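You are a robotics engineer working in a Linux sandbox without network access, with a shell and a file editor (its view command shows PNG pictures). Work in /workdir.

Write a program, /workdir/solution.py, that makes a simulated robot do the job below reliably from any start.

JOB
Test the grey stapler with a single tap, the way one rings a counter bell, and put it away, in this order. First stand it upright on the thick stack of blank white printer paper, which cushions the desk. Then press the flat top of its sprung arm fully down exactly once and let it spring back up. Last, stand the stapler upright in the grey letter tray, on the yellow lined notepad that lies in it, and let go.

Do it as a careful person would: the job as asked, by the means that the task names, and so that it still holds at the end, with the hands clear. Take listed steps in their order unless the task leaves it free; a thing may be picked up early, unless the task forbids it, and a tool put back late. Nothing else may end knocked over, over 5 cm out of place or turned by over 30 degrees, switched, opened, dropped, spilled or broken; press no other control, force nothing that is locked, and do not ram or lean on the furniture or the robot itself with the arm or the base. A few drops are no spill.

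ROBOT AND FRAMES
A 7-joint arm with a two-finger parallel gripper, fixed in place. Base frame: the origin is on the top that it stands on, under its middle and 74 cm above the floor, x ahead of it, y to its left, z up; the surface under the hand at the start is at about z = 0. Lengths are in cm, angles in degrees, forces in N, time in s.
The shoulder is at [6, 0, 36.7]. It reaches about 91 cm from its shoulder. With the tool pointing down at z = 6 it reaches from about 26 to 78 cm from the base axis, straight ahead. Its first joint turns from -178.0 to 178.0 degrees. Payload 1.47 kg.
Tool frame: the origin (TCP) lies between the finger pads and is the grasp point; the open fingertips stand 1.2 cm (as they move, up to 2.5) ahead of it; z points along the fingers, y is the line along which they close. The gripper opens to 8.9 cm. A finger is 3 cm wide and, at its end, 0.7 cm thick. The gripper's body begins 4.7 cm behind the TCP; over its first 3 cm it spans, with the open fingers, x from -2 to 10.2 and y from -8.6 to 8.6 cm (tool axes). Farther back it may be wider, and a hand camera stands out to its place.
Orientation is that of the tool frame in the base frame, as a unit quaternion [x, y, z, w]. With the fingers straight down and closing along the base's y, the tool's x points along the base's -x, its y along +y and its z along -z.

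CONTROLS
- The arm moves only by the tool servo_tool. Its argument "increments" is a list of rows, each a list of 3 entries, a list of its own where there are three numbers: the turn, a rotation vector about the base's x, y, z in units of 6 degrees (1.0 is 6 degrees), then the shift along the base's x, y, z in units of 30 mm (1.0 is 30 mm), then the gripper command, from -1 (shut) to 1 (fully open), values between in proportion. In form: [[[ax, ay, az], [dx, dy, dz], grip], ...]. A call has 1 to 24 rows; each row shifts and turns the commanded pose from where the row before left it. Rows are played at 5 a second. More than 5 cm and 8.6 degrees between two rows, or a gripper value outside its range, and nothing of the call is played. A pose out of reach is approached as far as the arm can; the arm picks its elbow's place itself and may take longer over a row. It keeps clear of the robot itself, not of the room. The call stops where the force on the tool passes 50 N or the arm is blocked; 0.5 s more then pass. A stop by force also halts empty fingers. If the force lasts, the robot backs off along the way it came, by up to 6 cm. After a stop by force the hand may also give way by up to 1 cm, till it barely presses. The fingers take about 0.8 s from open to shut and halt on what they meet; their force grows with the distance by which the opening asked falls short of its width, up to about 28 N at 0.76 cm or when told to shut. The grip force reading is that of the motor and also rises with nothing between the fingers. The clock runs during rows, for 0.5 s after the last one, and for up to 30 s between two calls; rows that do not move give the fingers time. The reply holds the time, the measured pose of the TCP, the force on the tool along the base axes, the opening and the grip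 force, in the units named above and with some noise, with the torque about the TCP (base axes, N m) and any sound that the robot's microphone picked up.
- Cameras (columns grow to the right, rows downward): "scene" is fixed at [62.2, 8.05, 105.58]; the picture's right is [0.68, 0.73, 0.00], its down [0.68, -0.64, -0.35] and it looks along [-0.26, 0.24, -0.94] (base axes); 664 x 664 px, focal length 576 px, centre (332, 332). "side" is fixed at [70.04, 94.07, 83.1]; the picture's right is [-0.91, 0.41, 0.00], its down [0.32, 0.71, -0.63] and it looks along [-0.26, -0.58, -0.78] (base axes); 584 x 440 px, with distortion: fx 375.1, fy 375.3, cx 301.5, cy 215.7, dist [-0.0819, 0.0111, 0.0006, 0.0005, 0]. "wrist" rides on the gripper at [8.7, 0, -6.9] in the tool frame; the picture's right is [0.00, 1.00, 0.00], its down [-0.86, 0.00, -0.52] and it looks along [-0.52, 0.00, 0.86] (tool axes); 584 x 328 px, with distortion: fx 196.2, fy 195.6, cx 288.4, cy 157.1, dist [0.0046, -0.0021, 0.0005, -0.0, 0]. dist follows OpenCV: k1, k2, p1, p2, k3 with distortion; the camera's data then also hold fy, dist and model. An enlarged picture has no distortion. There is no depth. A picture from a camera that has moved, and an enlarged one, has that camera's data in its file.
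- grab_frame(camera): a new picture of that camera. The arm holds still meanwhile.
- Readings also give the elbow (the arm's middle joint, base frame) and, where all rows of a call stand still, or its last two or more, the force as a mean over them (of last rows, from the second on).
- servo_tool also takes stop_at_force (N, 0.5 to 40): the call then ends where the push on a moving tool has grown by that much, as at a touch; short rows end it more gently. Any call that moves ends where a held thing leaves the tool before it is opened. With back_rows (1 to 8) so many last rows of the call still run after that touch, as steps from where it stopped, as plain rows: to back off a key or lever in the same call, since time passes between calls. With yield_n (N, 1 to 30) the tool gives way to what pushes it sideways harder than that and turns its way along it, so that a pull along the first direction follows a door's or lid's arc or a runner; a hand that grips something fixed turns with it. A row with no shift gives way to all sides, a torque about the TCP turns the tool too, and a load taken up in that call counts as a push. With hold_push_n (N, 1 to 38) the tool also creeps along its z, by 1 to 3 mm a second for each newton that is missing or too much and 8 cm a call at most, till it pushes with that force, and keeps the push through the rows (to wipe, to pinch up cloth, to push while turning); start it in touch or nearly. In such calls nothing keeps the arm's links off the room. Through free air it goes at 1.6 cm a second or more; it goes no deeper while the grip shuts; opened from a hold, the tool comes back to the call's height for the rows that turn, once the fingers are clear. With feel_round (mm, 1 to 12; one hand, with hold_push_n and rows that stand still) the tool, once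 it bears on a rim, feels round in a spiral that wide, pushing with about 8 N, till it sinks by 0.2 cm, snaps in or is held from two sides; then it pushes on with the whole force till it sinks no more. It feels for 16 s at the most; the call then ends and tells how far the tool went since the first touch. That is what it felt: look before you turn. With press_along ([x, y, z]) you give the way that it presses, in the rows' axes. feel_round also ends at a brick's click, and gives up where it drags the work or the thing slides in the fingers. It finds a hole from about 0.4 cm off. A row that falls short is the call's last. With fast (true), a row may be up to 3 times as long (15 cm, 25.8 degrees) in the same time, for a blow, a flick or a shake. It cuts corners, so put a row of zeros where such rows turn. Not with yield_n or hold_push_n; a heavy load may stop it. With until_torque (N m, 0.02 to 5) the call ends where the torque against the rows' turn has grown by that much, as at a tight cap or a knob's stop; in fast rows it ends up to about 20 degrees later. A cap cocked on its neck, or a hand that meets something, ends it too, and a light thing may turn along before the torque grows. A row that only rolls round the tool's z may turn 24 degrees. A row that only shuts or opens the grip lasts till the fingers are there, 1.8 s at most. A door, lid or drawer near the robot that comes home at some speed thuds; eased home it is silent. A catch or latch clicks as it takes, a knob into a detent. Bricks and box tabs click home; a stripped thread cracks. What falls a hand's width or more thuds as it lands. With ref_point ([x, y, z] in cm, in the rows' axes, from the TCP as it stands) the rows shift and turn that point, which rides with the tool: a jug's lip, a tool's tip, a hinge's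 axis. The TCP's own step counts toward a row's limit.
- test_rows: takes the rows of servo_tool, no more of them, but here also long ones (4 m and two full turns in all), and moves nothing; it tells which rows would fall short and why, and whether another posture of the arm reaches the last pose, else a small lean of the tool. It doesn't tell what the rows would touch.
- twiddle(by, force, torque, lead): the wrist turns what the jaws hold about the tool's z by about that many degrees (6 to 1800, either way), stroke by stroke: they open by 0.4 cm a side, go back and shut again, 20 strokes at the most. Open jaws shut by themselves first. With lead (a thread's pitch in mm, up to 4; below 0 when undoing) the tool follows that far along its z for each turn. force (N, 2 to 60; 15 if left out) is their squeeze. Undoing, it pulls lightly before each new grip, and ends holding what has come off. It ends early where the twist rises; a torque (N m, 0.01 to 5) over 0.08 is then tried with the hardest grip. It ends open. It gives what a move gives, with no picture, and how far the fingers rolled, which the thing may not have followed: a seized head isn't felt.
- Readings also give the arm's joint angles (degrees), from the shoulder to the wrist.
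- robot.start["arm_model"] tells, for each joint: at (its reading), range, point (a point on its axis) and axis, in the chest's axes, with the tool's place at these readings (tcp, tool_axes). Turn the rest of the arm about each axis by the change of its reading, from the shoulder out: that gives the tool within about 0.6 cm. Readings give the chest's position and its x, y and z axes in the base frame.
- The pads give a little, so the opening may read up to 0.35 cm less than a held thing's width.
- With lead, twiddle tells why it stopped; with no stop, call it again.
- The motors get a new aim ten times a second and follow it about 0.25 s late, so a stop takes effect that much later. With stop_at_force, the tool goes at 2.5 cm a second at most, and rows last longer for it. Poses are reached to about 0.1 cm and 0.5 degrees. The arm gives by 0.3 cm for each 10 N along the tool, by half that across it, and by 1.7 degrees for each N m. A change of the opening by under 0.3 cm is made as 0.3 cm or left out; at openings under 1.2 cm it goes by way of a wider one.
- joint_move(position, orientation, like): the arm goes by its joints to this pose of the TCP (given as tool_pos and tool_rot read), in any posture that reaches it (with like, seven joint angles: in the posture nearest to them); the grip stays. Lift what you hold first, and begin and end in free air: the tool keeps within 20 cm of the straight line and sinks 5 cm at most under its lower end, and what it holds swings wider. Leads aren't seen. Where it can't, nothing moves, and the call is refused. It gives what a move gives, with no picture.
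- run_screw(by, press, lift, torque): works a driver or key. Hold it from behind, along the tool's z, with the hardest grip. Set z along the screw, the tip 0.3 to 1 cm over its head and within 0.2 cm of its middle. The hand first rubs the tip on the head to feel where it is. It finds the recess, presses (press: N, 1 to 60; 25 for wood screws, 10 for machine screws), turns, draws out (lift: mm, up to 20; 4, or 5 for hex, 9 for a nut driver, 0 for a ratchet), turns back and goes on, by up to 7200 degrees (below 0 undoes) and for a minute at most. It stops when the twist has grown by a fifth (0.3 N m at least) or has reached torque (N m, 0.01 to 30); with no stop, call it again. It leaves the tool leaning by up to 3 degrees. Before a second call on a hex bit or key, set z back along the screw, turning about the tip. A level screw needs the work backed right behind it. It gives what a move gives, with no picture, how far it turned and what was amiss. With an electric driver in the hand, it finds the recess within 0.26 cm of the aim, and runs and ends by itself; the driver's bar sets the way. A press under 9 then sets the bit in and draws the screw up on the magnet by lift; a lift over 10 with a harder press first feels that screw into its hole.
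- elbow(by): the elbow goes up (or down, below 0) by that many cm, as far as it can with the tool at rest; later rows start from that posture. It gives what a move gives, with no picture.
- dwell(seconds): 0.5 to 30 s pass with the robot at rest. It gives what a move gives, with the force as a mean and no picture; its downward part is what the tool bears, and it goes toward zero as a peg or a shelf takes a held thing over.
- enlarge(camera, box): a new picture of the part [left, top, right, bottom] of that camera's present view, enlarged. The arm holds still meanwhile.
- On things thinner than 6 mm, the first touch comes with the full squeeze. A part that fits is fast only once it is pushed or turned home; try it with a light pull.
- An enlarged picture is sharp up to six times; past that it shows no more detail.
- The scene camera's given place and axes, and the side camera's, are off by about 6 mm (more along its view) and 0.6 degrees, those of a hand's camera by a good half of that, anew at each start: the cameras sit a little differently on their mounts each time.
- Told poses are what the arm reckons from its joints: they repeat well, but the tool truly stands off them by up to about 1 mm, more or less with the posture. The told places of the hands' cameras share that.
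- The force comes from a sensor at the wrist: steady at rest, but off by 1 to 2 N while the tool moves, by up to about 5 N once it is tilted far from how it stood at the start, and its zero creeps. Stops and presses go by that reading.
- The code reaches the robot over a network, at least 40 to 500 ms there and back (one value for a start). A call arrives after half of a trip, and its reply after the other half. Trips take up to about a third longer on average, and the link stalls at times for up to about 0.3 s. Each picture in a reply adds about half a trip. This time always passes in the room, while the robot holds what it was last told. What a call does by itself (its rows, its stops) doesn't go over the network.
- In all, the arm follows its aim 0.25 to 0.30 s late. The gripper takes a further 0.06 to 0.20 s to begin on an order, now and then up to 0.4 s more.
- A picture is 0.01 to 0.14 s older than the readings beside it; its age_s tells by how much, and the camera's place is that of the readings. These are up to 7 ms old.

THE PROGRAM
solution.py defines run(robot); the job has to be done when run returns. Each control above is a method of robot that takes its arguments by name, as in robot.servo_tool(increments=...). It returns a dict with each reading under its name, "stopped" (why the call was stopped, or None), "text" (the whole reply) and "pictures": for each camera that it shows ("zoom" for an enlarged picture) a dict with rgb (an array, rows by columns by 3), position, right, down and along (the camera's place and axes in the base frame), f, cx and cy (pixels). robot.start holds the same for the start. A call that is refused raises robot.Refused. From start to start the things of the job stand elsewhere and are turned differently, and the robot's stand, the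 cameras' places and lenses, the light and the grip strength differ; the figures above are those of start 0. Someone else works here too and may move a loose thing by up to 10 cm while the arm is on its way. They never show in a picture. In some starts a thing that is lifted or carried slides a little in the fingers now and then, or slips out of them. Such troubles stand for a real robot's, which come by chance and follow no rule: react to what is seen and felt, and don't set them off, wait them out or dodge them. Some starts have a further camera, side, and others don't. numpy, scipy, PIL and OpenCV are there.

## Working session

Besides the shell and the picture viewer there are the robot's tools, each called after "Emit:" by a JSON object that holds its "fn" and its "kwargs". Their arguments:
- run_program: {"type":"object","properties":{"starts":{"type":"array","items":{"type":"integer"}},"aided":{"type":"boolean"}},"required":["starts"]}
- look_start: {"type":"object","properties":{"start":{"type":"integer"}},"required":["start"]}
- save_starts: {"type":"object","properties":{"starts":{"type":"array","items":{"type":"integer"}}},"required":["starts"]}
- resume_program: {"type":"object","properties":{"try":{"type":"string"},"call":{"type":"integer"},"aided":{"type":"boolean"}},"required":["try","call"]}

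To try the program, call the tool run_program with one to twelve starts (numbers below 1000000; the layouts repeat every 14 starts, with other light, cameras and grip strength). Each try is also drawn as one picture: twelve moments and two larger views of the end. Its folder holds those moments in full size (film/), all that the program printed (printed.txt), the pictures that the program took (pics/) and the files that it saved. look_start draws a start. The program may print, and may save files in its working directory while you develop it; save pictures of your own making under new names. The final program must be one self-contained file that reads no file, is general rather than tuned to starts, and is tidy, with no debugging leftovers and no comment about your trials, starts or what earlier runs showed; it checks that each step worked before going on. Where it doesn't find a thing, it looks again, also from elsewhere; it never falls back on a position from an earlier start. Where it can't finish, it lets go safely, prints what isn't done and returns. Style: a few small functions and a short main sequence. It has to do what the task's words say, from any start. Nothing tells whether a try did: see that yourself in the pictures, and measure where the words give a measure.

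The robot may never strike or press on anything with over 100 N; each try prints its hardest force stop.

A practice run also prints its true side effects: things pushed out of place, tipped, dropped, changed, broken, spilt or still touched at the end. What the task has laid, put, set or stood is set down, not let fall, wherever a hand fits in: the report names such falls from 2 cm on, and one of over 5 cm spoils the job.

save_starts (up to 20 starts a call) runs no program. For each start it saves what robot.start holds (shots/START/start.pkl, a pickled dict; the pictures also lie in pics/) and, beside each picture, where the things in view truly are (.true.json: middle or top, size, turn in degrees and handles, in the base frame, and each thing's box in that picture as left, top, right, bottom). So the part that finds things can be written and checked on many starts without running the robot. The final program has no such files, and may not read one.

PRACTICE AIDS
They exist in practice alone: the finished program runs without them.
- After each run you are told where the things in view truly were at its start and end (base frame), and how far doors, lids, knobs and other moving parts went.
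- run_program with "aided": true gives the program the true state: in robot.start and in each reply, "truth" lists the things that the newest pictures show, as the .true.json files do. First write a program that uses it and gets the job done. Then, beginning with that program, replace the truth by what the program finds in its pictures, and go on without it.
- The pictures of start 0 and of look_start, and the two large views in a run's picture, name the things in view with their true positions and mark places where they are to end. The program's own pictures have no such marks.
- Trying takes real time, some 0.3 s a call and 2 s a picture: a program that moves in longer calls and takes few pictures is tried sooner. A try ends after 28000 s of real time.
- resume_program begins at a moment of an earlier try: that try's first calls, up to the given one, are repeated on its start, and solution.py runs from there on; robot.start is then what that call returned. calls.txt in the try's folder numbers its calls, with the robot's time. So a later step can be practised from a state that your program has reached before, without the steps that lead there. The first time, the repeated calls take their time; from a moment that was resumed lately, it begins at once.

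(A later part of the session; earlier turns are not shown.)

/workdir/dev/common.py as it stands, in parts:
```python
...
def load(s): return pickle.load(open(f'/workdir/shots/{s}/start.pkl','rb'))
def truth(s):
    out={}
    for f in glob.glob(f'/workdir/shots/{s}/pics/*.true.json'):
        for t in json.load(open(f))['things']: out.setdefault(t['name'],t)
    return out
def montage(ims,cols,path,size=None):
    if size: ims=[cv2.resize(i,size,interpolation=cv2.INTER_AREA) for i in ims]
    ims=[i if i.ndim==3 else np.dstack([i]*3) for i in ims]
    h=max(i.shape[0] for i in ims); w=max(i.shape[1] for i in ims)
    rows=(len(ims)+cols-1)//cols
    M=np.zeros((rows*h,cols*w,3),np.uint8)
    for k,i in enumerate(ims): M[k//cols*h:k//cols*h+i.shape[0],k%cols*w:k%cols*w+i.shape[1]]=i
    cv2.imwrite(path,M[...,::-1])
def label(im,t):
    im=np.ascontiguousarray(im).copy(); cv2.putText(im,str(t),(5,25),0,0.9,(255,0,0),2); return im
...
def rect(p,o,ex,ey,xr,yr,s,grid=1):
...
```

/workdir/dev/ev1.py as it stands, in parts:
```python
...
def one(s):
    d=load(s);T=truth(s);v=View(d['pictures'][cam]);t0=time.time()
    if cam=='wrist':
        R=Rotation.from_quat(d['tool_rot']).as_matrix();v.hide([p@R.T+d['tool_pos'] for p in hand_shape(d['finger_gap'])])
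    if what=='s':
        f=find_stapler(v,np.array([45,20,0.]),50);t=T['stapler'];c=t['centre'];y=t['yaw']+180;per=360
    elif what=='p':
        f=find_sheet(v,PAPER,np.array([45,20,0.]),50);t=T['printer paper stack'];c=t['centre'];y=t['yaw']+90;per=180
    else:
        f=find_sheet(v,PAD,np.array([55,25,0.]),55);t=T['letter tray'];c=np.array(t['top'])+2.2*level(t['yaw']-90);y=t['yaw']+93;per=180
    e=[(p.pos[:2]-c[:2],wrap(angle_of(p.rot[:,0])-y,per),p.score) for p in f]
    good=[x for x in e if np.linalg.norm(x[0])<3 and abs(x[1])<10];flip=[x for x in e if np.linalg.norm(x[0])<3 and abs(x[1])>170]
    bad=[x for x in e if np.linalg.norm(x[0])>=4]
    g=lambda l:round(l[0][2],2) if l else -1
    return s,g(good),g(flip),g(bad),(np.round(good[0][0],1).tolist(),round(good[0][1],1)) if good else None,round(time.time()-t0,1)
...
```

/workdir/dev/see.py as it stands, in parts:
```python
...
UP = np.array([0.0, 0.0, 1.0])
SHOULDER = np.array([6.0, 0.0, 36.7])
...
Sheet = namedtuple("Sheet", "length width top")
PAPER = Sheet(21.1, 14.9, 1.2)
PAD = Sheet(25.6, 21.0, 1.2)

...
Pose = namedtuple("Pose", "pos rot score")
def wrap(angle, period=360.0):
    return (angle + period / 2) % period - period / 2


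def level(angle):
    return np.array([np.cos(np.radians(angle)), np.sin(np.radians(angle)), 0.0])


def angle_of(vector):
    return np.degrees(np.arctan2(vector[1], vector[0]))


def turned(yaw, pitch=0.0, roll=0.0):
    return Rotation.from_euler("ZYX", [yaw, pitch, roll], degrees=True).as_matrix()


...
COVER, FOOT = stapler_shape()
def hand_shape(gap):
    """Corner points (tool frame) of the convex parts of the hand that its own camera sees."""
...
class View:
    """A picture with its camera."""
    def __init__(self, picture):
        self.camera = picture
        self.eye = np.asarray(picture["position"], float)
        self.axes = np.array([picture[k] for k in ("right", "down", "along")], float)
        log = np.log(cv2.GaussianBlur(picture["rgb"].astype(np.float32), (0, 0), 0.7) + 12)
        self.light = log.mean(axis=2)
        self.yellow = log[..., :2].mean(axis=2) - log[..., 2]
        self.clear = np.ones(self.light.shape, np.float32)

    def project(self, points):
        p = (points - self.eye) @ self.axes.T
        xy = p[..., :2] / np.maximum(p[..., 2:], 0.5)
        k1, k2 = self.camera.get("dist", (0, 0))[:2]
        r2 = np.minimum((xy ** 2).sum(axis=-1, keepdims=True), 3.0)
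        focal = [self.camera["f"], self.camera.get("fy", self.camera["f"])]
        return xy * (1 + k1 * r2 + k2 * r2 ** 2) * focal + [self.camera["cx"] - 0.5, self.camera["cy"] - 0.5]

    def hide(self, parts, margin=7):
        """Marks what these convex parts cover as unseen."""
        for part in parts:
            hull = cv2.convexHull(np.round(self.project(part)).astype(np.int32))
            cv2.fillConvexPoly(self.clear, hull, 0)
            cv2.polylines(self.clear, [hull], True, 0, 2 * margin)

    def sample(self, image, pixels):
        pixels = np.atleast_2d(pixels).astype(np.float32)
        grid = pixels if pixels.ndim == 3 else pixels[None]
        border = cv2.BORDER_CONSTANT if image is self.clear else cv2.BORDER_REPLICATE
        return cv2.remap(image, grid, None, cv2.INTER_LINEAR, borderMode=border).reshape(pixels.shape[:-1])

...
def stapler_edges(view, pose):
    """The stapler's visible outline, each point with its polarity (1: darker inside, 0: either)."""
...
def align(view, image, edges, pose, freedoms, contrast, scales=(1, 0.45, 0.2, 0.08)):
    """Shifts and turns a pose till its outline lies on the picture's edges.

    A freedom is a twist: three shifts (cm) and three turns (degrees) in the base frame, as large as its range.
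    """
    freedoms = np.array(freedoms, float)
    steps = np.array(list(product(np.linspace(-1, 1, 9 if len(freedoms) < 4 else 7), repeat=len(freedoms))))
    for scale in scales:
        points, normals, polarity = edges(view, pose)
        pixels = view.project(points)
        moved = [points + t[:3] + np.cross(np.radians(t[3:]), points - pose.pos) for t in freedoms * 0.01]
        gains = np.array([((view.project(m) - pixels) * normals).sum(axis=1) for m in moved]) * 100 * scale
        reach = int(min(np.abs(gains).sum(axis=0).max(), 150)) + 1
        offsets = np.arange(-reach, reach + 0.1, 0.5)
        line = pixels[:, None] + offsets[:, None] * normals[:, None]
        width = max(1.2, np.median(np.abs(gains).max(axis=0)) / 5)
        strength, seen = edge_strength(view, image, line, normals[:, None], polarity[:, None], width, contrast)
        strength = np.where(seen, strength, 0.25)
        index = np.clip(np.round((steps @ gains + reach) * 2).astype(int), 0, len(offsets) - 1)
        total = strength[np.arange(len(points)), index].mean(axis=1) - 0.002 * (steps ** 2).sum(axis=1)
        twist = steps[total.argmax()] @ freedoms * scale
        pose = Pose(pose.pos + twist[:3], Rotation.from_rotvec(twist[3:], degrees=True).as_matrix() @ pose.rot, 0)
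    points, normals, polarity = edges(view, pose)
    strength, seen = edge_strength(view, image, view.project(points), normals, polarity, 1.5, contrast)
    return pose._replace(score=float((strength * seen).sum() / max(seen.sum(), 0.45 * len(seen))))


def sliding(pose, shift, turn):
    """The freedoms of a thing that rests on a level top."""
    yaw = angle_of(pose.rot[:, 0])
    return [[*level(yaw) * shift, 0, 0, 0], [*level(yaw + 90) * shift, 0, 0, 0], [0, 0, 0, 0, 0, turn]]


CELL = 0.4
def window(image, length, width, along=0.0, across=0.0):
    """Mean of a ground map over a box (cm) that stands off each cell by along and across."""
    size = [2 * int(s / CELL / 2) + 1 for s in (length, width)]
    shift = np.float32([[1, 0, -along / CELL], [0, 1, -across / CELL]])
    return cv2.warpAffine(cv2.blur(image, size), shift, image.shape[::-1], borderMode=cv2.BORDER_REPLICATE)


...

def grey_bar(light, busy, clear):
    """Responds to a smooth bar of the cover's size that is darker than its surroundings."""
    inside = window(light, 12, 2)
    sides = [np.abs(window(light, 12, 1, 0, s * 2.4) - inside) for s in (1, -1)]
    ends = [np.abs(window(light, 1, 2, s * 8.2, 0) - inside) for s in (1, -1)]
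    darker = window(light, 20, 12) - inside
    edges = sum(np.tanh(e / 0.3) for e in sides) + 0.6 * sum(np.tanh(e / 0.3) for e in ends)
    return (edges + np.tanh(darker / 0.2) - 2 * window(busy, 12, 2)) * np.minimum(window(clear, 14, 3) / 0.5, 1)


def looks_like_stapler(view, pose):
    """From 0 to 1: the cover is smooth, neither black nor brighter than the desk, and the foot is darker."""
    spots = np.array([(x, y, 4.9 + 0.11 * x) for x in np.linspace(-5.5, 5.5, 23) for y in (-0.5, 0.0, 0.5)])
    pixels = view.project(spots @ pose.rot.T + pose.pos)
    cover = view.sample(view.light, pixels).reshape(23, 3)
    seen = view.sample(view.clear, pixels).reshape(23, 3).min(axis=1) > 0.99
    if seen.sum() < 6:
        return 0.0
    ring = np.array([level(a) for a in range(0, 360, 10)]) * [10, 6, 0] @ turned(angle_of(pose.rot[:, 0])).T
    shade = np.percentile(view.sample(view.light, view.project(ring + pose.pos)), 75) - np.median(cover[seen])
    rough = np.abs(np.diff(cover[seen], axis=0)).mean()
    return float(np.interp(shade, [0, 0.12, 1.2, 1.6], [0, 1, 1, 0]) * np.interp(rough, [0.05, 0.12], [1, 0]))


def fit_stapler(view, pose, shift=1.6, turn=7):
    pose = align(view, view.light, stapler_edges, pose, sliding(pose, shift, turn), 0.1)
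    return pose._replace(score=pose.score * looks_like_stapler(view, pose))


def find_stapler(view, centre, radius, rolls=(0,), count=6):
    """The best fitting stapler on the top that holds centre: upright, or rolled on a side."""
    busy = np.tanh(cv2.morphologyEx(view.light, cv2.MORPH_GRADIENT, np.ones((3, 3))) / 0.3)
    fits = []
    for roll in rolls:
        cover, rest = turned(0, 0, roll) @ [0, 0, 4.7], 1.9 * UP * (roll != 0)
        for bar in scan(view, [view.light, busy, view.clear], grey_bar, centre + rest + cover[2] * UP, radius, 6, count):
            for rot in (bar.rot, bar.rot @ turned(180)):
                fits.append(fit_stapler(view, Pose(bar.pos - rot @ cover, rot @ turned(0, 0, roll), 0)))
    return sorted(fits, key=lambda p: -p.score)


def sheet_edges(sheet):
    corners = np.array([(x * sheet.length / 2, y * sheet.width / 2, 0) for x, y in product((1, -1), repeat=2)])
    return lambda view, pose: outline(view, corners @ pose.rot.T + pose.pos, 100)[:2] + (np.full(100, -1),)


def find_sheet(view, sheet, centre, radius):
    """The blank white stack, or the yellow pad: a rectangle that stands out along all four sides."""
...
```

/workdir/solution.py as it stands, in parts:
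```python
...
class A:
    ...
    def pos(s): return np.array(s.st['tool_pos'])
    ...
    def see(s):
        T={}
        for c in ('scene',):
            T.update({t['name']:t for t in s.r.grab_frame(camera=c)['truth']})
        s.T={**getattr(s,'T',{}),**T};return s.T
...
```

View /workdir/dev/m1.png

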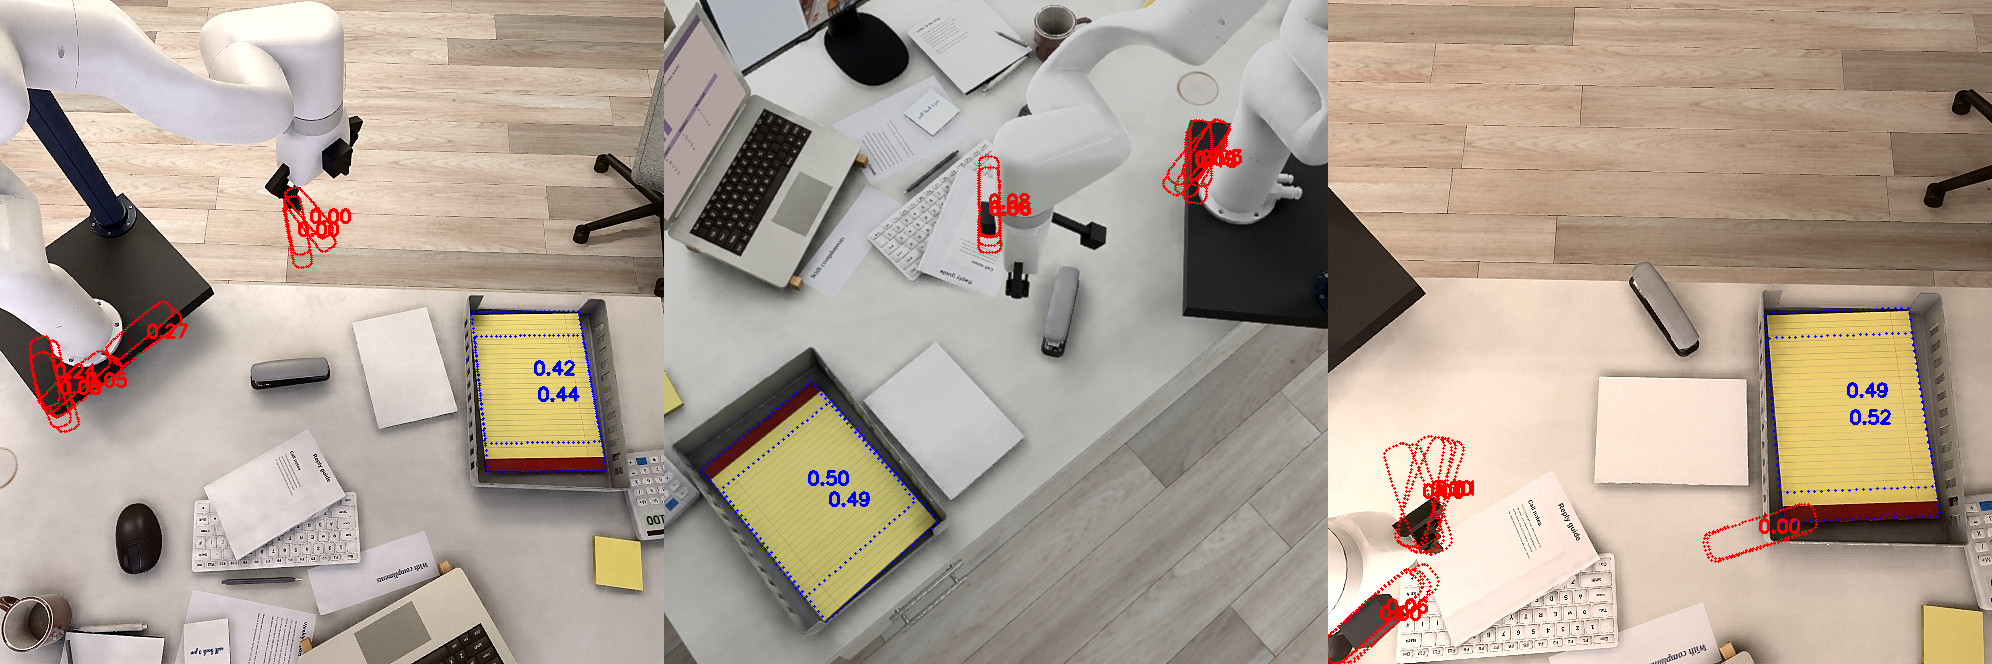

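```bash
cd /workdir/dev; python3 - <<'E'
s=open('see.py').read()
a=s.index('def grey_bar');b=s.index('def looks_like')
s=s[:a]+'''def grey_bar(light, busy, clear):
    """Responds to a smooth grey bar of the cover's size with sharp edges."""
    rise_x, rise_y = (np.abs(cv2.Sobel(light, -1, *d, ksize=1)) for d in ((1, 0), (0, 1)))
    sharp_x, sharp_y = (cv2.dilate(np.tanh(r / 0.15) * clear + 0.4 * (1 - clear), np.ones(k))
                        for r, k in ((rise_x - rise_y, (1, 3)), (rise_y - rise_x, (2, 1))))
    sides = [window(sharp_y, 12, CELL, 0, s * 1.8 + CELL / 2) for s in (1, -1)]
    ends = [window(sharp_x, CELL, 2, s * 7.1, 0) for s in (1, -1)]
    shade = cv2.dilate(cv2.blur(light, (5, 5)), np.ones((25, 25))) - light
    unlike = np.maximum(busy, (shade < 0.12) | (shade > 1.3)) * clear + 0.3 * (1 - clear)
    return np.minimum(*sides) + sum(sides) / 2 + sum(ends) / 2 - 3 * window(unlike, 12, 2)


'''+s[b:]
s=s.replace("log[..., :2].mean(axis=2)","log[..., :2].min(axis=2)").replace("Sheet(25.6, 21.0","Sheet(27.2, 21.0")
s=s.replace("np.tanh(cv2.morphologyEx(view.light, cv2.MORPH_GRADIENT, np.ones((3, 3))) / 0.3)","np.clip(cv2.morphologyEx(view.light, cv2.MORPH_GRADIENT, np.ones((3, 3))) / 0.15 - 0.4, 0, 1)")
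open('see.py','w').write(s)
s=open('ev1.py').read().replace("round(l[0][2],2)","round(float(l[0][2]),2)");open('ev1.py','w').write(s)
E
for w in s y; do python3 ev1.py scene $w; done; for w in s p y; do python3 ev1.py side $w; done; python3 - <<'E'
from common import *
import see
from see import *
from scipy.optimize import minimize
for s in (0,3,5,10,14,15,17):
    d=load(s);v=View(d['pictures']['scene']);p=find_sheet(v,PAD,np.array([55,25,0.]),55)[0];best=[]
    for L in np.arange(26.4,28.1,.3):
        for W in np.arange(20.4,22,.3):
            q=align(v,v.yellow,sheet_edges(Sheet(L,W,1.2)),p,sliding(p,.6,2),.5,(1,.4,.15));best.append((round(q.score,2),round(L,1),round(W,1)))
    print(s,[float(x) for x in max(best)],end=' ')
E
```

```text
scene s good pct [0.48 0.57 0.68 0.76 0.82] bad pct [0.5  0.57 0.82] flipwins 7 t 0.3
err mean [-0.04  0.01 -0.03] std [0.82 0.95 0.59] max [2.  2.5 1.6]
4:0.59/0.52 17:0.55/0.49 22:0.68/0.82 28:0.57/0.49 29:0.53/0.51 33:0.51/0.44 34:0.48/0.47 56:0.56/0.57
scene y good pct [0.37 0.44 0.45 0.48 0.64] bad pct [0.05 0.1  0.43] flipwins 0 t 0.4
err mean [-0.14 -0.15 -0.19] std [0.89 1.09 0.54] max [1.9 2.5 2.4]
2:0.37/0.1 23:0.43/-1 25:0.44/0.09 26:0.43/0.09 29:0.42/0.09 36:0.44/-1 37:0.44/0.1 39:0.44/0.08 52:0.44/0.07 55:0.38/0.12 56:0.44/-1 58:0.42/0.09
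side s good pct [-1.    0.51  0.68  0.74  0.82] bad pct [0.46 0.52 0.62] flipwins 1 t 0.3
err mean [ 0.17 -0.04  0.12] std [0.66 0.5  0.61] max [2.3 1.7 1.4]
10:-1/0.36 20:-1/0.36 21:0.68/0.62 25:0.56/0.47 26:-1/0.39 28:0.44/0.37 46:-1/0.46 48:-1/0.37
side p good pct [0.34 0.65 0.71 0.77 0.87] bad pct [0.39 0.47 0.63] flipwins 0 t 0.4
err mean [ 0.1  -0.05  0.09] std [0.7  0.62 0.48] max [1.9 1.9 1.1]
29:0.71/0.63 31:0.34/0.44 46:0.46/0.44
side y good pct [-1.    0.38  0.48  0.52  0.71] bad pct [0.02 0.13 0.27] flipwins 0 t 0.5
err mean [ 0.29 -0.09 -0.55] std [1.07 0.78 0.8 ] max [2.8 2.3 3. ]
10:0.23/-1 17:0.39/-1 31:0.25/-1 43:0.23/-1 46:-1/0.04 52:0.31/-1 53:0.41/-1 54:0.3/-1 59:0.4/-1
0 [0.34, 27.9, 21.9] 3 [0.39, 27.9, 21.6] 5 [0.35, 27.6, 21.6] 10 [0.36, 27.9, 21.3] 14 [0.39, 27.9, 21.6] 15 [0.42, 27.9, 21.6] 17 [0.49, 27.9, 21.3] 
```

```bash
cd /workdir/dev; sed -i 's/Sheet(27.2, 21.0/Sheet(27.9, 21.6/' see.py; python3 ev1.py scene y | head -2; python3 - <<'E'
from common import *
from see import *
ims=[]
for s in (4,17,22,28,29,33,34,56):
    d=load(s);v=View(d['pictures']['scene']);im=d['pictures']['scene']['rgb'].copy()
    f=find_stapler(v,np.array([45,20,0.]),50);c=np.array(truth(s)['stapler']['centre'])
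    g=[p for p in f if np.linalg.norm(p.pos[:2]-c[:2])<3][0];b=[p for p in f if np.linalg.norm(p.pos[:2]-c[:2])>4][0]
    for p in (g,b):
        u=v.project(p.pos+2*UP);k=2
        M=np.float32([[k,0,130-k*u[0]],[0,k,130-k*u[1]]]);cr=cv2.warpAffine(im,M,(260,260),flags=cv2.INTER_CUBIC)
        for q in v.project(stapler_edges(v,p)[0])[::2]: cv2.circle(cr,tuple(np.round((q-u)*k+130).astype(int).tolist()),1,(255,0,0),-1)
        ims.append(label(cr,'%d %.2f %.2f'%(s,p.score,looks_like_stapler(v,p))))
montage(ims,6,'m1.png')
E
```

```text
scene y good pct [0.53 0.56 0.59 0.63 0.74] bad pct [0.02 0.06 0.4 ] flipwins 0 t 0.5
err mean [ 0.   -0.19 -0.04] std [0.84 0.95 0.39] max [1.9 2.1 1.3]
```

View /workdir/dev/m1.png

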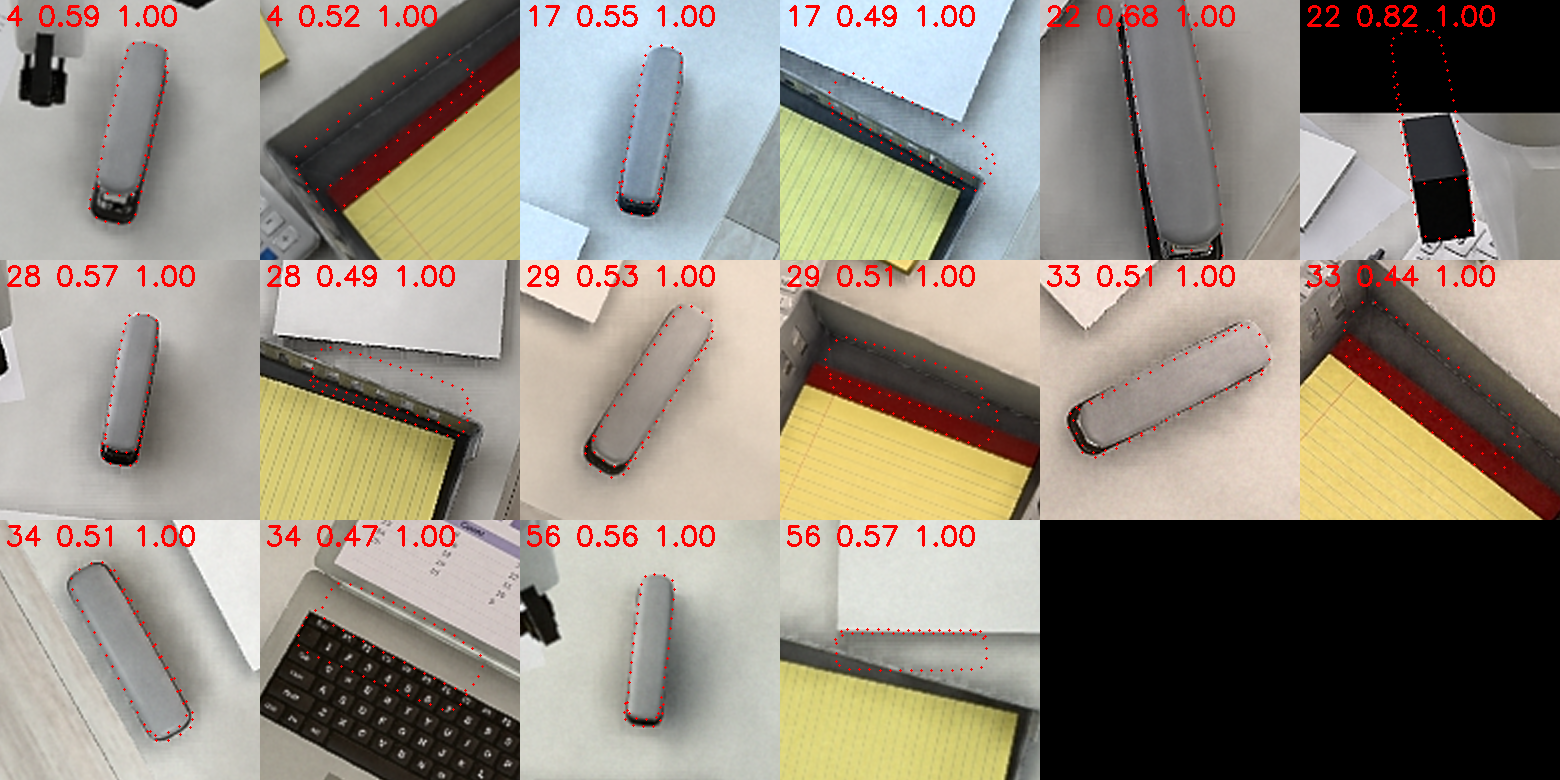

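```bash
cd /workdir/dev; python3 - <<'E'
from common import *
from see import *
ims=[];c=[]
for s in range(60):
    d=load(s);R=Rotation.from_quat(d['tool_rot']).as_matrix();p=np.array(d['tool_pos'])
    for cam in('scene','side'):
        v=View(d['pictures'][cam]);w=R.T@(v.eye-p+10*R[:,2]);w/=np.linalg.norm(w);u=v.project(p-10*R[:,2])
        if v.sample(v.clear,u)[0]>.9 and 60<u[0]<520 and 60<u[1]<400: c.append((abs(w[1])-abs(w[0]),s,cam,w))
for _,s,cam,w in sorted(c,key=lambda x:-x[0])[:4]:
    d=load(s);R=Rotation.from_quat(d['tool_rot']).as_matrix();p=np.array(d['tool_pos'])
    ims.append(rect(d['pictures'][cam],p,R[:,0],-R[:,2],(-12,12),(-4,22),18,2));print(s,cam,w.round(2))
montage(ims,4,'m1.png')
E
```

```text
46 side [-0.27 -0.81 -0.53]
4 scene [ 0.02  0.49 -0.87]
17 scene [-0.05  0.53 -0.85]
37 scene [-0.15  0.59 -0.8 ]
```

View /workdir/dev/m1.png

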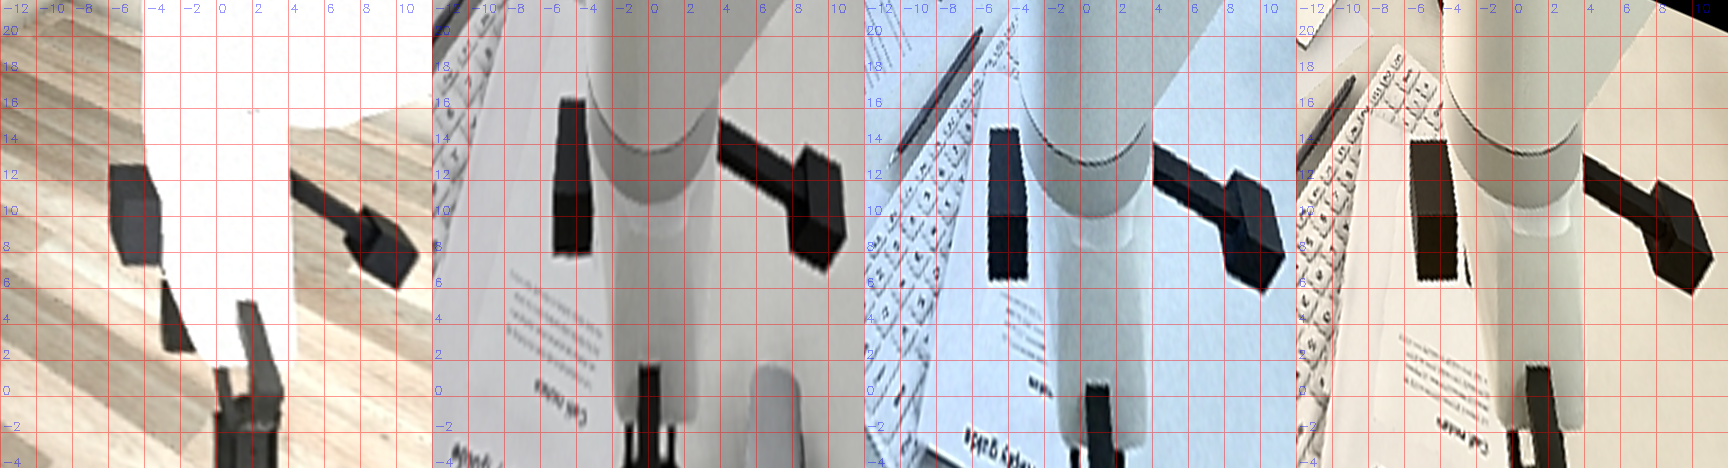

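```bash
cd /workdir/dev; python3 - <<'E'
s=open('see.py').read()
s=s.replace('''    return pose._replace(score=float((strength * seen).sum() / max(seen.sum(), 0.45 * len(seen))))
''','''    local = (points - pose.pos) @ pose.rot
    end = np.abs(local[:, 0]) > np.abs(local[:, 0]).max() - 0.9
    quarters = [q & seen for s in (1, -1) for q in (end & (s * local[:, 0] > 0), ~end & (s * local[:, 1] > 0))]
    means = [strength[q].mean() + 1e-3 if q.sum() > 2 else 0.35 for q in quarters]
    return pose._replace(score=float(np.prod(means) ** 0.25 * min(1.0, seen.mean() / 0.35)))
''')
s=s.replace("    return sorted(fits, key=lambda p: -p.score)","    return sorted(fits, key=lambda p: -p.score)")
open('see.py','w').write(s)
E
for w in s p y; do python3 ev1.py scene $w; done; python3 ev1.py side s
cat > act.py <<'E'
OPEN, AROUND, SHUT = 8.9, 6.0, 0.0   # finger openings
GRIP_HEIGHT = 4.2                    # of the grasp point over the stapler's foot
TAP_SPOT = np.array([4.0, 0.0, 5.6])  # the flat top of the arm, in the stapler's axes
FINGERTIP = 2.6                      # of shut fingers, ahead of the TCP
LOW, HIGH = 3.2, 8.6                 # carrying heights of the foot: over the desk, over the tray's wall
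SURE, LIKELY = 0.45, 0.3             # scores of a fit


class Unfinished(Exception):
    pass


def bearing(point):
    return angle_of(point - SHOULDER)


def distance(point, other=SHOULDER):
    return np.linalg.norm((point - other)[:2])


def tool_axes(heading, lean=0.0, roll=0.0):
    """Fingers down, the camera's side toward heading, the fingertips leaning that way."""
    return turned(heading, -lean, 180 + roll)


class Hand:
    """The arm with its gripper and its camera."""

    def __init__(self, robot):
        self.robot = robot
        self.opening = OPEN
        self.camera_error = np.zeros(3)
        self.heading = bearing(np.array(robot.start["tool_pos"])) - robot.start["joint angles"][6]
        self.read(robot.start)

    def read(self, reply):
        self.reply = reply
        self.pos = np.array(reply["tool_pos"], float)
        self.rot = Rotation.from_quat(reply["tool_rot"]).as_matrix()
        self.gap = reply["finger_gap"]
        yaw, pitch, roll = Rotation.from_matrix(self.rot).as_euler("ZYX", degrees=True)
        self.heading += wrap(yaw - self.heading)
        self.lean, self.roll = -pitch, wrap(roll - 180)

    def row(self, shift=(0, 0, 0), turn=(0, 0, 0)):
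        return [[float(a) / 6 for a in turn], [float(s) / 3 for s in shift], 2 * self.opening / OPEN - 1]

    def play(self, rows, **options):
        self.read(self.robot.servo_tool(increments=rows, **options))

    def move(self, pos, heading=None, lean=None, roll=0.0, speed=15.0, **options):
        """Goes straight to a pose; tells whether it got there."""
        start = np.array([self.heading, self.lean, self.roll])
        end = np.array([self.heading if heading is None else heading, self.lean if lean is None else lean, roll])
        count = int(max(np.linalg.norm(pos - self.pos) * 5 / speed, np.linalg.norm(end - start) / 7)) + 1
        axes = [tool_axes(*a) for a in np.linspace(start, end, count + 1)]
        rows = [self.row((pos - self.pos) / count, Rotation.from_matrix(b @ a.T).as_rotvec(degrees=True))
                for a, b in zip(axes, axes[1:])]
        for first in range(0, count, 24):
            self.play(rows[first:first + 24], **options)
            if self.reply["stopped"]:
                return False
        return np.linalg.norm(pos - self.pos) < 0.8 and abs(end[0] - self.heading) < 3

    def rise(self, height):
        if self.pos[2] < height - 0.5:
            self.move(np.append(self.pos[:2], height), roll=self.roll)

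    def grip(self, opening):
        if opening != self.opening:
            self.opening = opening
            self.play([self.row()])

    def holds(self):
        return self.opening == SHUT and 3.0 < self.gap < 4.1

    def look(self, camera="wrist"):
        view = View(self.robot.grab_frame(camera=camera)["pictures"][camera])
        if camera == "wrist":
            view.eye = view.eye - self.rot @ self.camera_error
            view.hide([part @ self.rot.T + self.pos for part in hand_shape(self.gap)])
        return view

    def cameras(self):
        return [c for c in ("scene", "side", "wrist") if c in self.robot.start["pictures"]]

    def work_area(self):
        """Where the scene camera's axis meets the desk."""
        camera = self.robot.start["pictures"]["scene"]
        return camera["position"] - camera["along"] * camera["position"][2] / camera["along"][2]

    def look_down_on(self, point, height=20.0, heading=None):
        """Takes the open hand to where its camera has a good view of a point."""
        lean = np.clip(distance(point) - 50, 0, 30)
        heading = bearing(point) if heading is None else heading
        self.rise(min(height, 18))
        self.grip(max(self.opening, AROUND))
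        self.move(np.append((point + (1.7 - lean / 3) * level(heading))[:2], height), heading, lean)
        return self.look()


def upright(stapler):
    return stapler.rot[2, 2] > 0.9


def body(stapler):
    return [np.vstack([COVER, FOOT]) @ stapler.rot.T + stapler.pos]


def margin_on(sheet, place, points):
    """How far inside a sheet's outline the points lie; below zero, outside."""
    return ([sheet.length / 2, sheet.width / 2] - np.abs((np.atleast_2d(points) - place.pos) @ place.rot)[:, :2]).min()


def top_under(desk, point):
    return max([s.top for s in (PAPER, PAD) if s in desk and margin_on(s, desk[s], point) > 0], default=0.0)


def spot_thing(view, desk, thing, centre, radius, rolls=(0,)):
    """The best fit of a thing in one picture, or None."""
    if thing != STAPLER:
        if STAPLER in desk:
            view.hide(body(desk[STAPLER]), 4)
        fits = find_sheet(view, thing, centre, radius)
    else:
        fits = find_stapler(view, np.append(centre[:2], top_under(desk, centre)), radius, rolls)
        if fits and top_under(desk, fits[0].pos) != top_under(desk, centre):
            fits = find_stapler(view, np.append(fits[0].pos[:2], top_under(desk, fits[0].pos)), 4, rolls)
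    return fits[0] if fits and fits[0].score > LIKELY else None


def guesses(hand, desk, thing, rolls):
    """Places where a thing may be: where it was, then what the cameras show with the arm in several places."""
    if thing in desk:
        yield desk.pop(thing)
    centre = hand.work_area()
    outward = level(bearing(centre))
    for swing in (None, 35, -35, 0):
        if swing is not None:
            hand.look_down_on(SHOULDER + 45 * outward @ turned(swing), 34)
        fits = [spot_thing(hand.look(camera), desk, thing, centre, 55, rolls) for camera in hand.cameras()]
        yield from sorted((f for f in fits if f and 22 < distance(f.pos) < 100), key=lambda f: -f.score)


def locate(hand, desk, thing, rolls=(0,)):
    """Finds a thing and confirms it from close by."""
    for guess in guesses(hand, desk, thing, rolls):
        seen = spot_thing(hand.look_down_on(guess.pos), desk, thing, guess.pos, 14, rolls)
        if seen and distance(seen.pos, guess.pos) > 5:
            seen = spot_thing(hand.look_down_on(seen.pos), desk, thing, seen.pos, 5, rolls)
        if seen and seen.score > SURE:
            desk[thing] = seen
            return seen
    raise Unfinished(f"the {NAMES[thing]} was not found")


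def still_there(hand, desk, tolerance):
    """Looks at the stapler from where the hand is; tells whether it stands where it was last seen."""
    before = desk[STAPLER]
    seen = spot_thing(hand.look(), desk, STAPLER, before.pos, 11)
    if not seen or seen.score < SURE:
        return False
    desk[STAPLER] = seen
    return distance(seen.pos, before.pos) < tolerance and abs(seen.rot[:, 0] @ before.rot[:, 1]) < 0.1


def axis_heading(pose, toward):
    return toward + wrap(angle_of(pose.rot[:, 0]) - toward, 180)


def pad_plan(pad):
    """The least lean that reaches the pad; with it, how far short of the middles to grip and to set down."""
    heading = bearing(pad.pos) + wrap(angle_of(pad.rot[:, 1]) - bearing(pad.pos), 180)
    for effort in np.linspace(0.3, 1, 15):
        lean, grip_short, short = 42 * effort, 1.5 * effort, 2.3 * max(2 * effort - 1, 0)
        spot = pad.pos - short * level(heading)
        wrist = spot - grip_short * level(heading) + GRIP_HEIGHT * UP - tool_axes(heading, lean) @ [7.6, 0, 24.7]
        if np.linalg.norm(wrist - SHOULDER) < 63:
            break
    return lean, grip_short, spot, heading


def paper_plan(paper, pad):
    """The middle of the stack, with the stapler along it and turned a little toward the tray."""
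    along = axis_heading(paper, bearing(pad.pos))
    return 0.0, 0.0, paper.pos, along + np.clip(bearing(pad.pos) - along, -25, 25)


def plan(desk, sheet):
    return pad_plan(desk[PAD]) if sheet is PAD else paper_plan(desk[PAPER], desk[PAD])


def in_room(hand, held):
    return Pose(hand.pos + hand.rot @ held.pos, hand.rot @ held.rot, held.score)


def in_hand(hand, pose):
    return Pose((pose.pos - hand.pos) @ hand.rot, hand.rot.T @ pose.rot, pose.score)


def pick_up(hand, desk, lean, short):
    """Grips the stapler by the sides of its cover; gives its pose in the tool's axes, or None."""
    for _ in range(4):
        stapler = desk[STAPLER]
        heading = axis_heading(stapler, bearing(stapler.pos))
        back = -short * level(heading)
        grasp = stapler.pos + back + (GRIP_HEIGHT + 0.13 * back @ stapler.rot[:, 0]) * UP
        hand.rise(grasp[2] + 5.5)
        hand.grip(AROUND)
        if not hand.move(grasp + 5.5 * UP, heading, lean) or not still_there(hand, desk, 0.5):
            continue
        down = hand.move(grasp, speed=1.5, stop_at_force=2.5)
        if not (still_there(hand, desk, 0.8) and down):
            continue
        hand.grip(SHUT)
        if hand.holds():
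            return settle_in_hand(hand, desk[STAPLER])
        hand.grip(AROUND)
    return None


def settle_in_hand(hand, stapler):
    """The fingers have centred the stapler, which shows how far the hand's camera is off sideways."""
    seen = fit_stapler(hand.look(), stapler, 1.2, 6)
    held = in_hand(hand, seen if seen.score > SURE else stapler)
    if seen.score > SURE:
        hand.camera_error[1] += held.pos[1]
    square = turned(axis_heading(Pose(0, hand.rot, 0), angle_of(stapler.rot[:, 0])))
    return Pose(held.pos * [1, 0, 1], hand.rot.T @ square, held.score)


def check_hold(view, hand, held):
    """The stapler's pose in the fingers, where it may have slid or pivoted."""
    freedoms = [[*level(hand.heading) * 1.2, 0, 0, 0], [0, 0, 1.2, 0, 0, 0], [0, 0, 0, *hand.rot[:, 1] * 9]]
    fits = []
    for pitch, sink in product((0, -14, 14), (0, 1.3)):
        start = in_room(hand, Pose(turned(0, pitch) @ held.pos, turned(0, pitch) @ held.rot, 0))
        start = start._replace(pos=start.pos - sink * UP)
        fits.append(align(view, view.light, stapler_edges, start, freedoms, 0.1, (1, 0.6, 0.3, 0.15, 0.07)))
    best = max(fits, key=lambda p: p.score)
    return in_hand(hand, best) if best.score > LIKELY else held


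def near_tray_wall(desk, points):
    return -6.0 < max(margin_on(PAD, desk[PAD], p) for p in points) and margin_on(PAD, desk[PAD], points) < 2.0


def carry(hand, desk, held, pos, heading, lean):
    """Takes the held stapler over a place: low above the desk, higher where it passes the tray's wall."""
    way = np.linspace([*hand.pos[:2], hand.heading, hand.lean], [*pos[:2], heading, lean], 25)
    feet = [(FOOT @ held.rot.T + held.pos) @ tool_axes(*w[2:]).T + [*w[:2], 0] for w in way]
    high = [k for k, foot in enumerate(feet) if near_tray_wall(desk, foot[::3])]
    stops = [(0, LOW), (24, LOW)]
    if high:
        first, last = max(high[0] - 1, 0), min(high[-1] + 1, 24)
        stops = [(0, LOW), (first, LOW)] * (first > 0) + [(first, HIGH), (last, HIGH)] + [(24, HIGH)] * (last < 24)
    for k, height in stops:
        there = hand.move(np.append(way[k, :2], height - feet[k][:, 2].min()), *way[k, 2:], speed=10)
        if not (there and hand.holds()):
            return False
    return True


def tool_over(held, spot, heading):
    """The tool's place and lean that stand the held stapler level on a spot."""
    up = held.rot[:, 2]
    lean = np.degrees(np.arctan2(up[0], -up[2]))
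    return spot - tool_axes(heading, lean) @ held.pos, heading, lean


def lower(hand, pos):
    """Goes down till the stapler touches; tells whether that was at the expected height."""
    if not hand.move(pos + 1.2 * UP, speed=2.5, stop_at_force=3):
        return False
    for _ in range(3):
        arrived = hand.move(pos - 0.8 * UP, speed=1.0, stop_at_force=2)
        if arrived or hand.pos[2] < pos[2] + 0.5:
            return not arrived
    return False


def deliver(hand, desk, sheet, held):
    """Carries the stapler to a sheet and lets go once it stands there."""
    for _ in range(5):
        spot, heading = plan(desk, sheet)[2:]
        pos, heading, lean = tool_over(held, spot, heading)
        if not carry(hand, desk, held, pos, heading, lean) and not hand.holds():
            break
        view = hand.look()
        held = check_hold(view, hand, held)
        desk[STAPLER] = in_room(hand, held)
        seen = spot_thing(view, desk, sheet, desk[sheet].pos, 12)
        note("deliver", held, seen)
        if seen and seen.score > SURE and distance(seen.pos, desk[sheet].pos) > 1.2:
            desk[sheet] = seen
            continue
        pos, heading, lean = tool_over(held, spot, heading)
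        if distance(pos, hand.pos) > 1.0 or abs(lean - hand.lean) > 3:
            continue
        if lower(hand, pos) and hand.holds():
            desk[STAPLER] = in_room(hand, held)
            hand.grip(AROUND)
            return True
    desk[STAPLER] = in_room(hand, held)
    let_go(hand)
    return False


def let_go(hand):
    """Lowers what is held till it rests, opens the fingers and lifts the hand clear."""
    if hand.opening == SHUT and hand.gap > 0.5:
        hand.move(np.append(hand.pos[:2], 3.0), speed=2.0, stop_at_force=2.5)
    hand.grip(AROUND)
    hand.rise(18)


def stands_on(hand, desk, sheet):
    """Looks whether the stapler stands upright with its whole foot on a sheet."""
    stapler = locate(hand, desk, STAPLER, ANY_SIDE)
    place = locate(hand, desk, sheet)
    return upright(stapler) and margin_on(sheet, place, FOOT @ stapler.rot.T + stapler.pos) > -0.3


def stand_on(hand, desk, sheet):
    for _ in range(6):
        if not upright(locate(hand, desk, STAPLER, ANY_SIDE)):
            raise Unfinished("the stapler lies on its side")
        held = pick_up(hand, desk, *plan(desk, sheet)[:2])
        if held and deliver(hand, desk, sheet, held) and stands_on(hand, desk, sheet):
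            return
    raise Unfinished(f"the stapler could not be stood on the {NAMES[sheet]}")


def tap(hand, desk):
    """Presses the arm to its stop and lifts the fingers again in one stroke."""
    for _ in range(4):
        stapler = desk[STAPLER]
        over = stapler.pos + stapler.rot @ TAP_SPOT + (FINGERTIP + 1.0) * UP
        hand.move(over + 4 * UP, axis_heading(stapler, bearing(stapler.pos)), 0)
        hand.grip(SHUT)
        hand.move(over)
        if not still_there(hand, desk, 0.6):
            continue
        stroke = 0.3 * stapler.rot[:, 0] - UP
        hand.play([hand.row(0.3 * stroke)] * 12 + [hand.row(-1.5 * stroke)] * 3, stop_at_force=11, back_rows=3)
        note(hand.reply["text"])
        return
    raise Unfinished("the stapler's arm could not be pressed")


def run(robot):
    hand, desk = Hand(robot), {}
    try:
        locate(hand, desk, PAD)
        locate(hand, desk, PAPER)
        stand_on(hand, desk, PAPER)
        tap(hand, desk)
        stand_on(hand, desk, PAD)
    except (Unfinished, robot.Refused) as reason:
        let_go(hand)
        print("Not done:", reason)
E
sed -i 's/^PAD = Sheet(27.9, 21.6, 1.2)/&\nSTAPLER = "stapler"\nNAMES = {STAPLER: "stapler", PAPER: "paper stack", PAD: "notepad"}\nANY_SIDE = (0, 90, -90)/' see.py
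cat > harness.py <<'E'


# ---- development harness ----
import pickle, sys, traceback
_log = open("log.txt", "w"); _recs = []; _last = {}
def _fmt(x):
    if isinstance(x, Pose):
        e = Rotation.from_matrix(x.rot).as_euler("ZYX", degrees=True)
        return f"<{np.round(x.pos,1).tolist()} {np.round(e).astype(int).tolist()} {x.score:.2f}>"
    return str(x)
def note(*a):
    print("  #", *map(_fmt, a), file=_log, flush=True)
def _truth():
    q = _last.get("stapler"); p = _last.get("printer paper stack")
    return (f"S{q['centre']} y{q['yaw']:.0f} t{q['tilt']} arm {_last.get('stapler arm',{}).get('now')}" if q else "") + (f" P{p['centre'][:2]}" if p else "")
class _Spy:
    def __init__(s, r): s.r = r; s.start = r.start; s.Refused = r.Refused; s.n = 0
    def __getattr__(s, name):
        def call(**k):
            t = getattr(s.r, name)(**k); s.n += 1
            _last.update({x["name"]: x for x in t.get("truth", [])})
            f = sys._getframe(1); who = []
            while f and f.f_code.co_name not in ("run", "_run"): who.append(f.f_code.co_name); f = f.f_back
            who = ">".join(w for w in who[::-1] if w not in ("play", "stand_on", "<listcomp>"))
            if name == "grab_frame":
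                _recs.append(dict(n=s.n, who=who, cam=k["camera"], pic=t["pictures"][k["camera"]], st=s.st if hasattr(s, "st") else {a: b for a, b in s.start.items() if a != "pictures"},
                                  truth={a: b for a, b in _last.items() if a in ("stapler", "stapler arm", "printer paper stack", "letter tray", "notepad")}))
                print(s.n, who, k["camera"], file=_log, flush=True)
            elif "tool_pos" in t:
                s.st = {a: b for a, b in t.items() if a not in ("pictures", "truth")}
                e = Rotation.from_quat(t["tool_rot"]).as_euler("ZYX", degrees=True)
                print(s.n, who, t["time"], np.round(t["tool_pos"], 1).tolist(), f"h{e[0]:.0f} l{-e[1]:.0f} r{wrap(e[2]-180):.0f}", "F", t["contact_force"], "g", t["finger_gap"], _truth(),
                      "J", np.round(t["joint angles"]).astype(int).tolist(), (t["stopped"] or "")[:70], t.get("heard", ""), file=_log, flush=True)
            return t
        return call
_spot = spot_thing
def spot_thing(view, desk, thing, *a, **k):
    r = _spot(view, desk, thing, *a, **k); note("spot", NAMES[thing], r); return r
_run = run
def run(robot):
    try: _run(_Spy(robot))
    except Exception:
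        traceback.print_exc(file=_log); _log.flush(); raise
    finally:
        for r in _recs: r["pic"] = dict(r["pic"], rgb=cv2.imencode(".png", r["pic"]["rgb"])[1])
        pickle.dump(_recs, open("recs.pkl", "wb"))
E
cat > build.sh <<'E'
cd /workdir/dev
if [ "$1" = final ]; then (cat see.py; echo; echo; grep -v '^ *note(' act.py) > ../solution.py; else (cat see.py; echo; echo; cat act.py harness.py) > ../solution.py; fi
python3 -m py_compile ../solution.py; rm -rf ../__pycache__
E
sh build.sh
```

```text
scene s good pct [0.44 0.58 0.62 0.71 0.81] bad pct [0.33 0.42 0.67] flipwins 8 t 0.3
err mean [-0.04  0.01 -0.03] std [0.82 0.95 0.59] max [2.  2.5 1.6]
22:0.59/0.67 33:0.44/0.34
scene p good pct [-1.    0.81  0.86  0.88  0.92] bad pct [0.22 0.37 0.41] flipwins 0 t 0.4
err mean [ 0.01 -0.03  0.06] std [0.77 0.9  0.53] max [1.6 2.3 1.2]
6:-1/0.16 10:-1/0.28 26:0.37/0.18 58:-1/0.24 59:-1/0.17
scene y good pct [0.38 0.53 0.57 0.62 0.74] bad pct [-0.2  -0.07  0.37] flipwins 0 t 0.4
err mean [ 0.   -0.19 -0.04] std [0.84 0.95 0.39] max [1.9 2.1 1.3]
5:0.38/-0.02 37:0.38/-1
side s good pct [-1.    0.49  0.63  0.71  0.81] bad pct [0.3  0.38 0.41] flipwins 2 t 0.3
err mean [ 0.17 -0.04  0.12] std [0.66 0.5  0.61] max [2.3 1.7 1.4]
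10:-1/0.27 20:-1/0.17 26:-1/0.25 28:0.41/0.25 46:-1/0.37 48:-1/0.25
```

Emit:
{"fn": "run_program", "kwargs": {"starts": [1], "aided": true}}

```text
start 1: the program crashed; ended at 85 s after 74 calls; force stops 0; side effects: none; picture: runs/008_start1/film.png
truly, at the start (base frame, cm): stapler middle [24.5, 29.6, 1.6], turned -54.0 degrees; printer paper stack middle [43.8, 33.9, 0.6], turned -45.0 degrees; stapler arm middle [24.6, 29.5, 4.1], turned to -0.0 degrees (shut 0.0, open 9.0); letter tray top [60.1, 53.0, 0.4], turned -135.0 degrees; function key middle [49.0, 13.2, 0.6], slid to -0.0 (shut 0.0, open 0.1); control key middle [50.3, 14.8, 0.6], slid to -0.0 (shut 0.0, open 0.1); booklet middle [40.7, 6.3, 0.7], its own corners [[31.4, -2.3, 0.3], [32.2, -2.5, 0.5], [36.9, 17.9, 0.1], [36.2, 18.1, 0.0]], 52% lying open; left shift key middle [51.2, 12.9, 0.7], slid to -0.0 (shut 0.0, open 0.1); letter z key middle [49.2, 10.5, 0.7], slid to -0.0 (shut 0.0, open 0.1); note sheet middle [40.4, 4.7, 0.9], its own corners [[31.5, -1.7, 0.3], [44.5, -5.4, 1.2], [49.2, 11.1, 1.2], [36.3, 14.8, 0.1]], 100% lying open; letter x key middle [48.0, 9.0, 0.7], slid to -0.0 (shut 0.0, open 0.1); letter a key middle [51.3, 10.0, 0.8], slid to -0.0 (shut 0.0, open 0.1); caps lock key middle [53.0, 12.0, 0.8], slid to -0.0 (shut 0.0, open 0.1); letter s key middle [50.1, 8.5, 0.8], slid to -0.0 (shut 0.0, open 0.1); letter d key middle [48.9, 7.1, 0.8], slid to -0.0 (shut 0.0, open 0.1); letter f key middle [47.6, 5.6, 0.8], slid to -0.0 (shut 0.0, open 0.1)
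truly, at the end (base frame, cm): stapler middle [43.9, 33.8, 2.8], turned -134.0 degrees; printer paper stack middle [43.8, 34.0, 0.6], turned -45.0 degrees; stapler arm middle [43.8, 33.7, 5.3], turned to -0.0 degrees (shut 0.0, open 9.0); letter tray top [60.1, 53.0, 0.4], turned -135.0 degrees; letter tray middle [60.1, 53.0, 3.3], turned -135.0 degrees; notepad middle [59.4, 53.8, 0.8], turned -132.0 degrees; control key middle [50.3, 14.8, 0.6], slid to -0.0 (shut 0.0, open 0.1); function key middle [49.0, 13.2, 0.6], slid to -0.0 (shut 0.0, open 0.1); left shift key middle [51.2, 12.9, 0.7], slid to -0.0 (shut 0.0, open 0.1); caps lock key middle [53.0, 12.0, 0.8], slid to -0.0 (shut 0.0, open 0.1); letter z key middle [49.2, 10.5, 0.7], slid to -0.0 (shut 0.0, open 0.1); tab key middle [54.6, 11.0, 0.9], slid to -0.0 (shut 0.0, open 0.1); letter a key middle [51.3, 10.0, 0.8], slid to -0.0 (shut 0.0, open 0.1); letter x key middle [48.0, 9.0, 0.7], slid to -0.0 (shut 0.0, open 0.1); grave key middle [56.3, 10.1, 1.0], slid to -0.0 (shut 0.0, open 0.1); letter q key middle [53.1, 9.1, 0.9], slid to -0.0 (shut 0.0, open 0.1)
truly, parts that move: stapler arm turns from 0 (shut) to 9 (open) degrees: -0 at the start, -0 to -0 on the way, -0 at the end; function key slides from 0 (shut) to 1 (open) mm: -0 at the start, -0 to -0 on the way, -0 at the end; control key slides from 0 (shut) to 1 (open) mm: -0 at the start, -0 to -0 on the way, -0 at the end; left shift key slides from 0 (shut) to 1 (open) mm: -0 at the start, -0 to -0 on the way, -0 at the end; letter z key slides from 0 (shut) to 1 (open) mm: -0 at the start, -0 to -0 on the way, -0 at the end; letter x key slides from 0 (shut) to 1 (open) mm: -0 at the start, -0 to -0 on the way, -0 at the end; letter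 a key slides from 0 (shut) to 1 (open) mm: -0 at the start, -0 to -0 on the way, -0 at the end; caps lock key slides from 0 (shut) to 1 (open) mm: -0 at the start, -0 to -0 on the way, -0 at the end
Not done: the stapler's arm could not be pressed
Traceback (most recent call last):
  File "solution.py", line 693, in run
    pickle.dump(_recs, open("recs.pkl", "wb"))
    ~~~~~~~~~~~^^^^^^^^^^^^^^^^^^^^^^^^^^^^^^^
AttributeError: Can't get local object '_Spy.__getattr__.<locals>.call'
```

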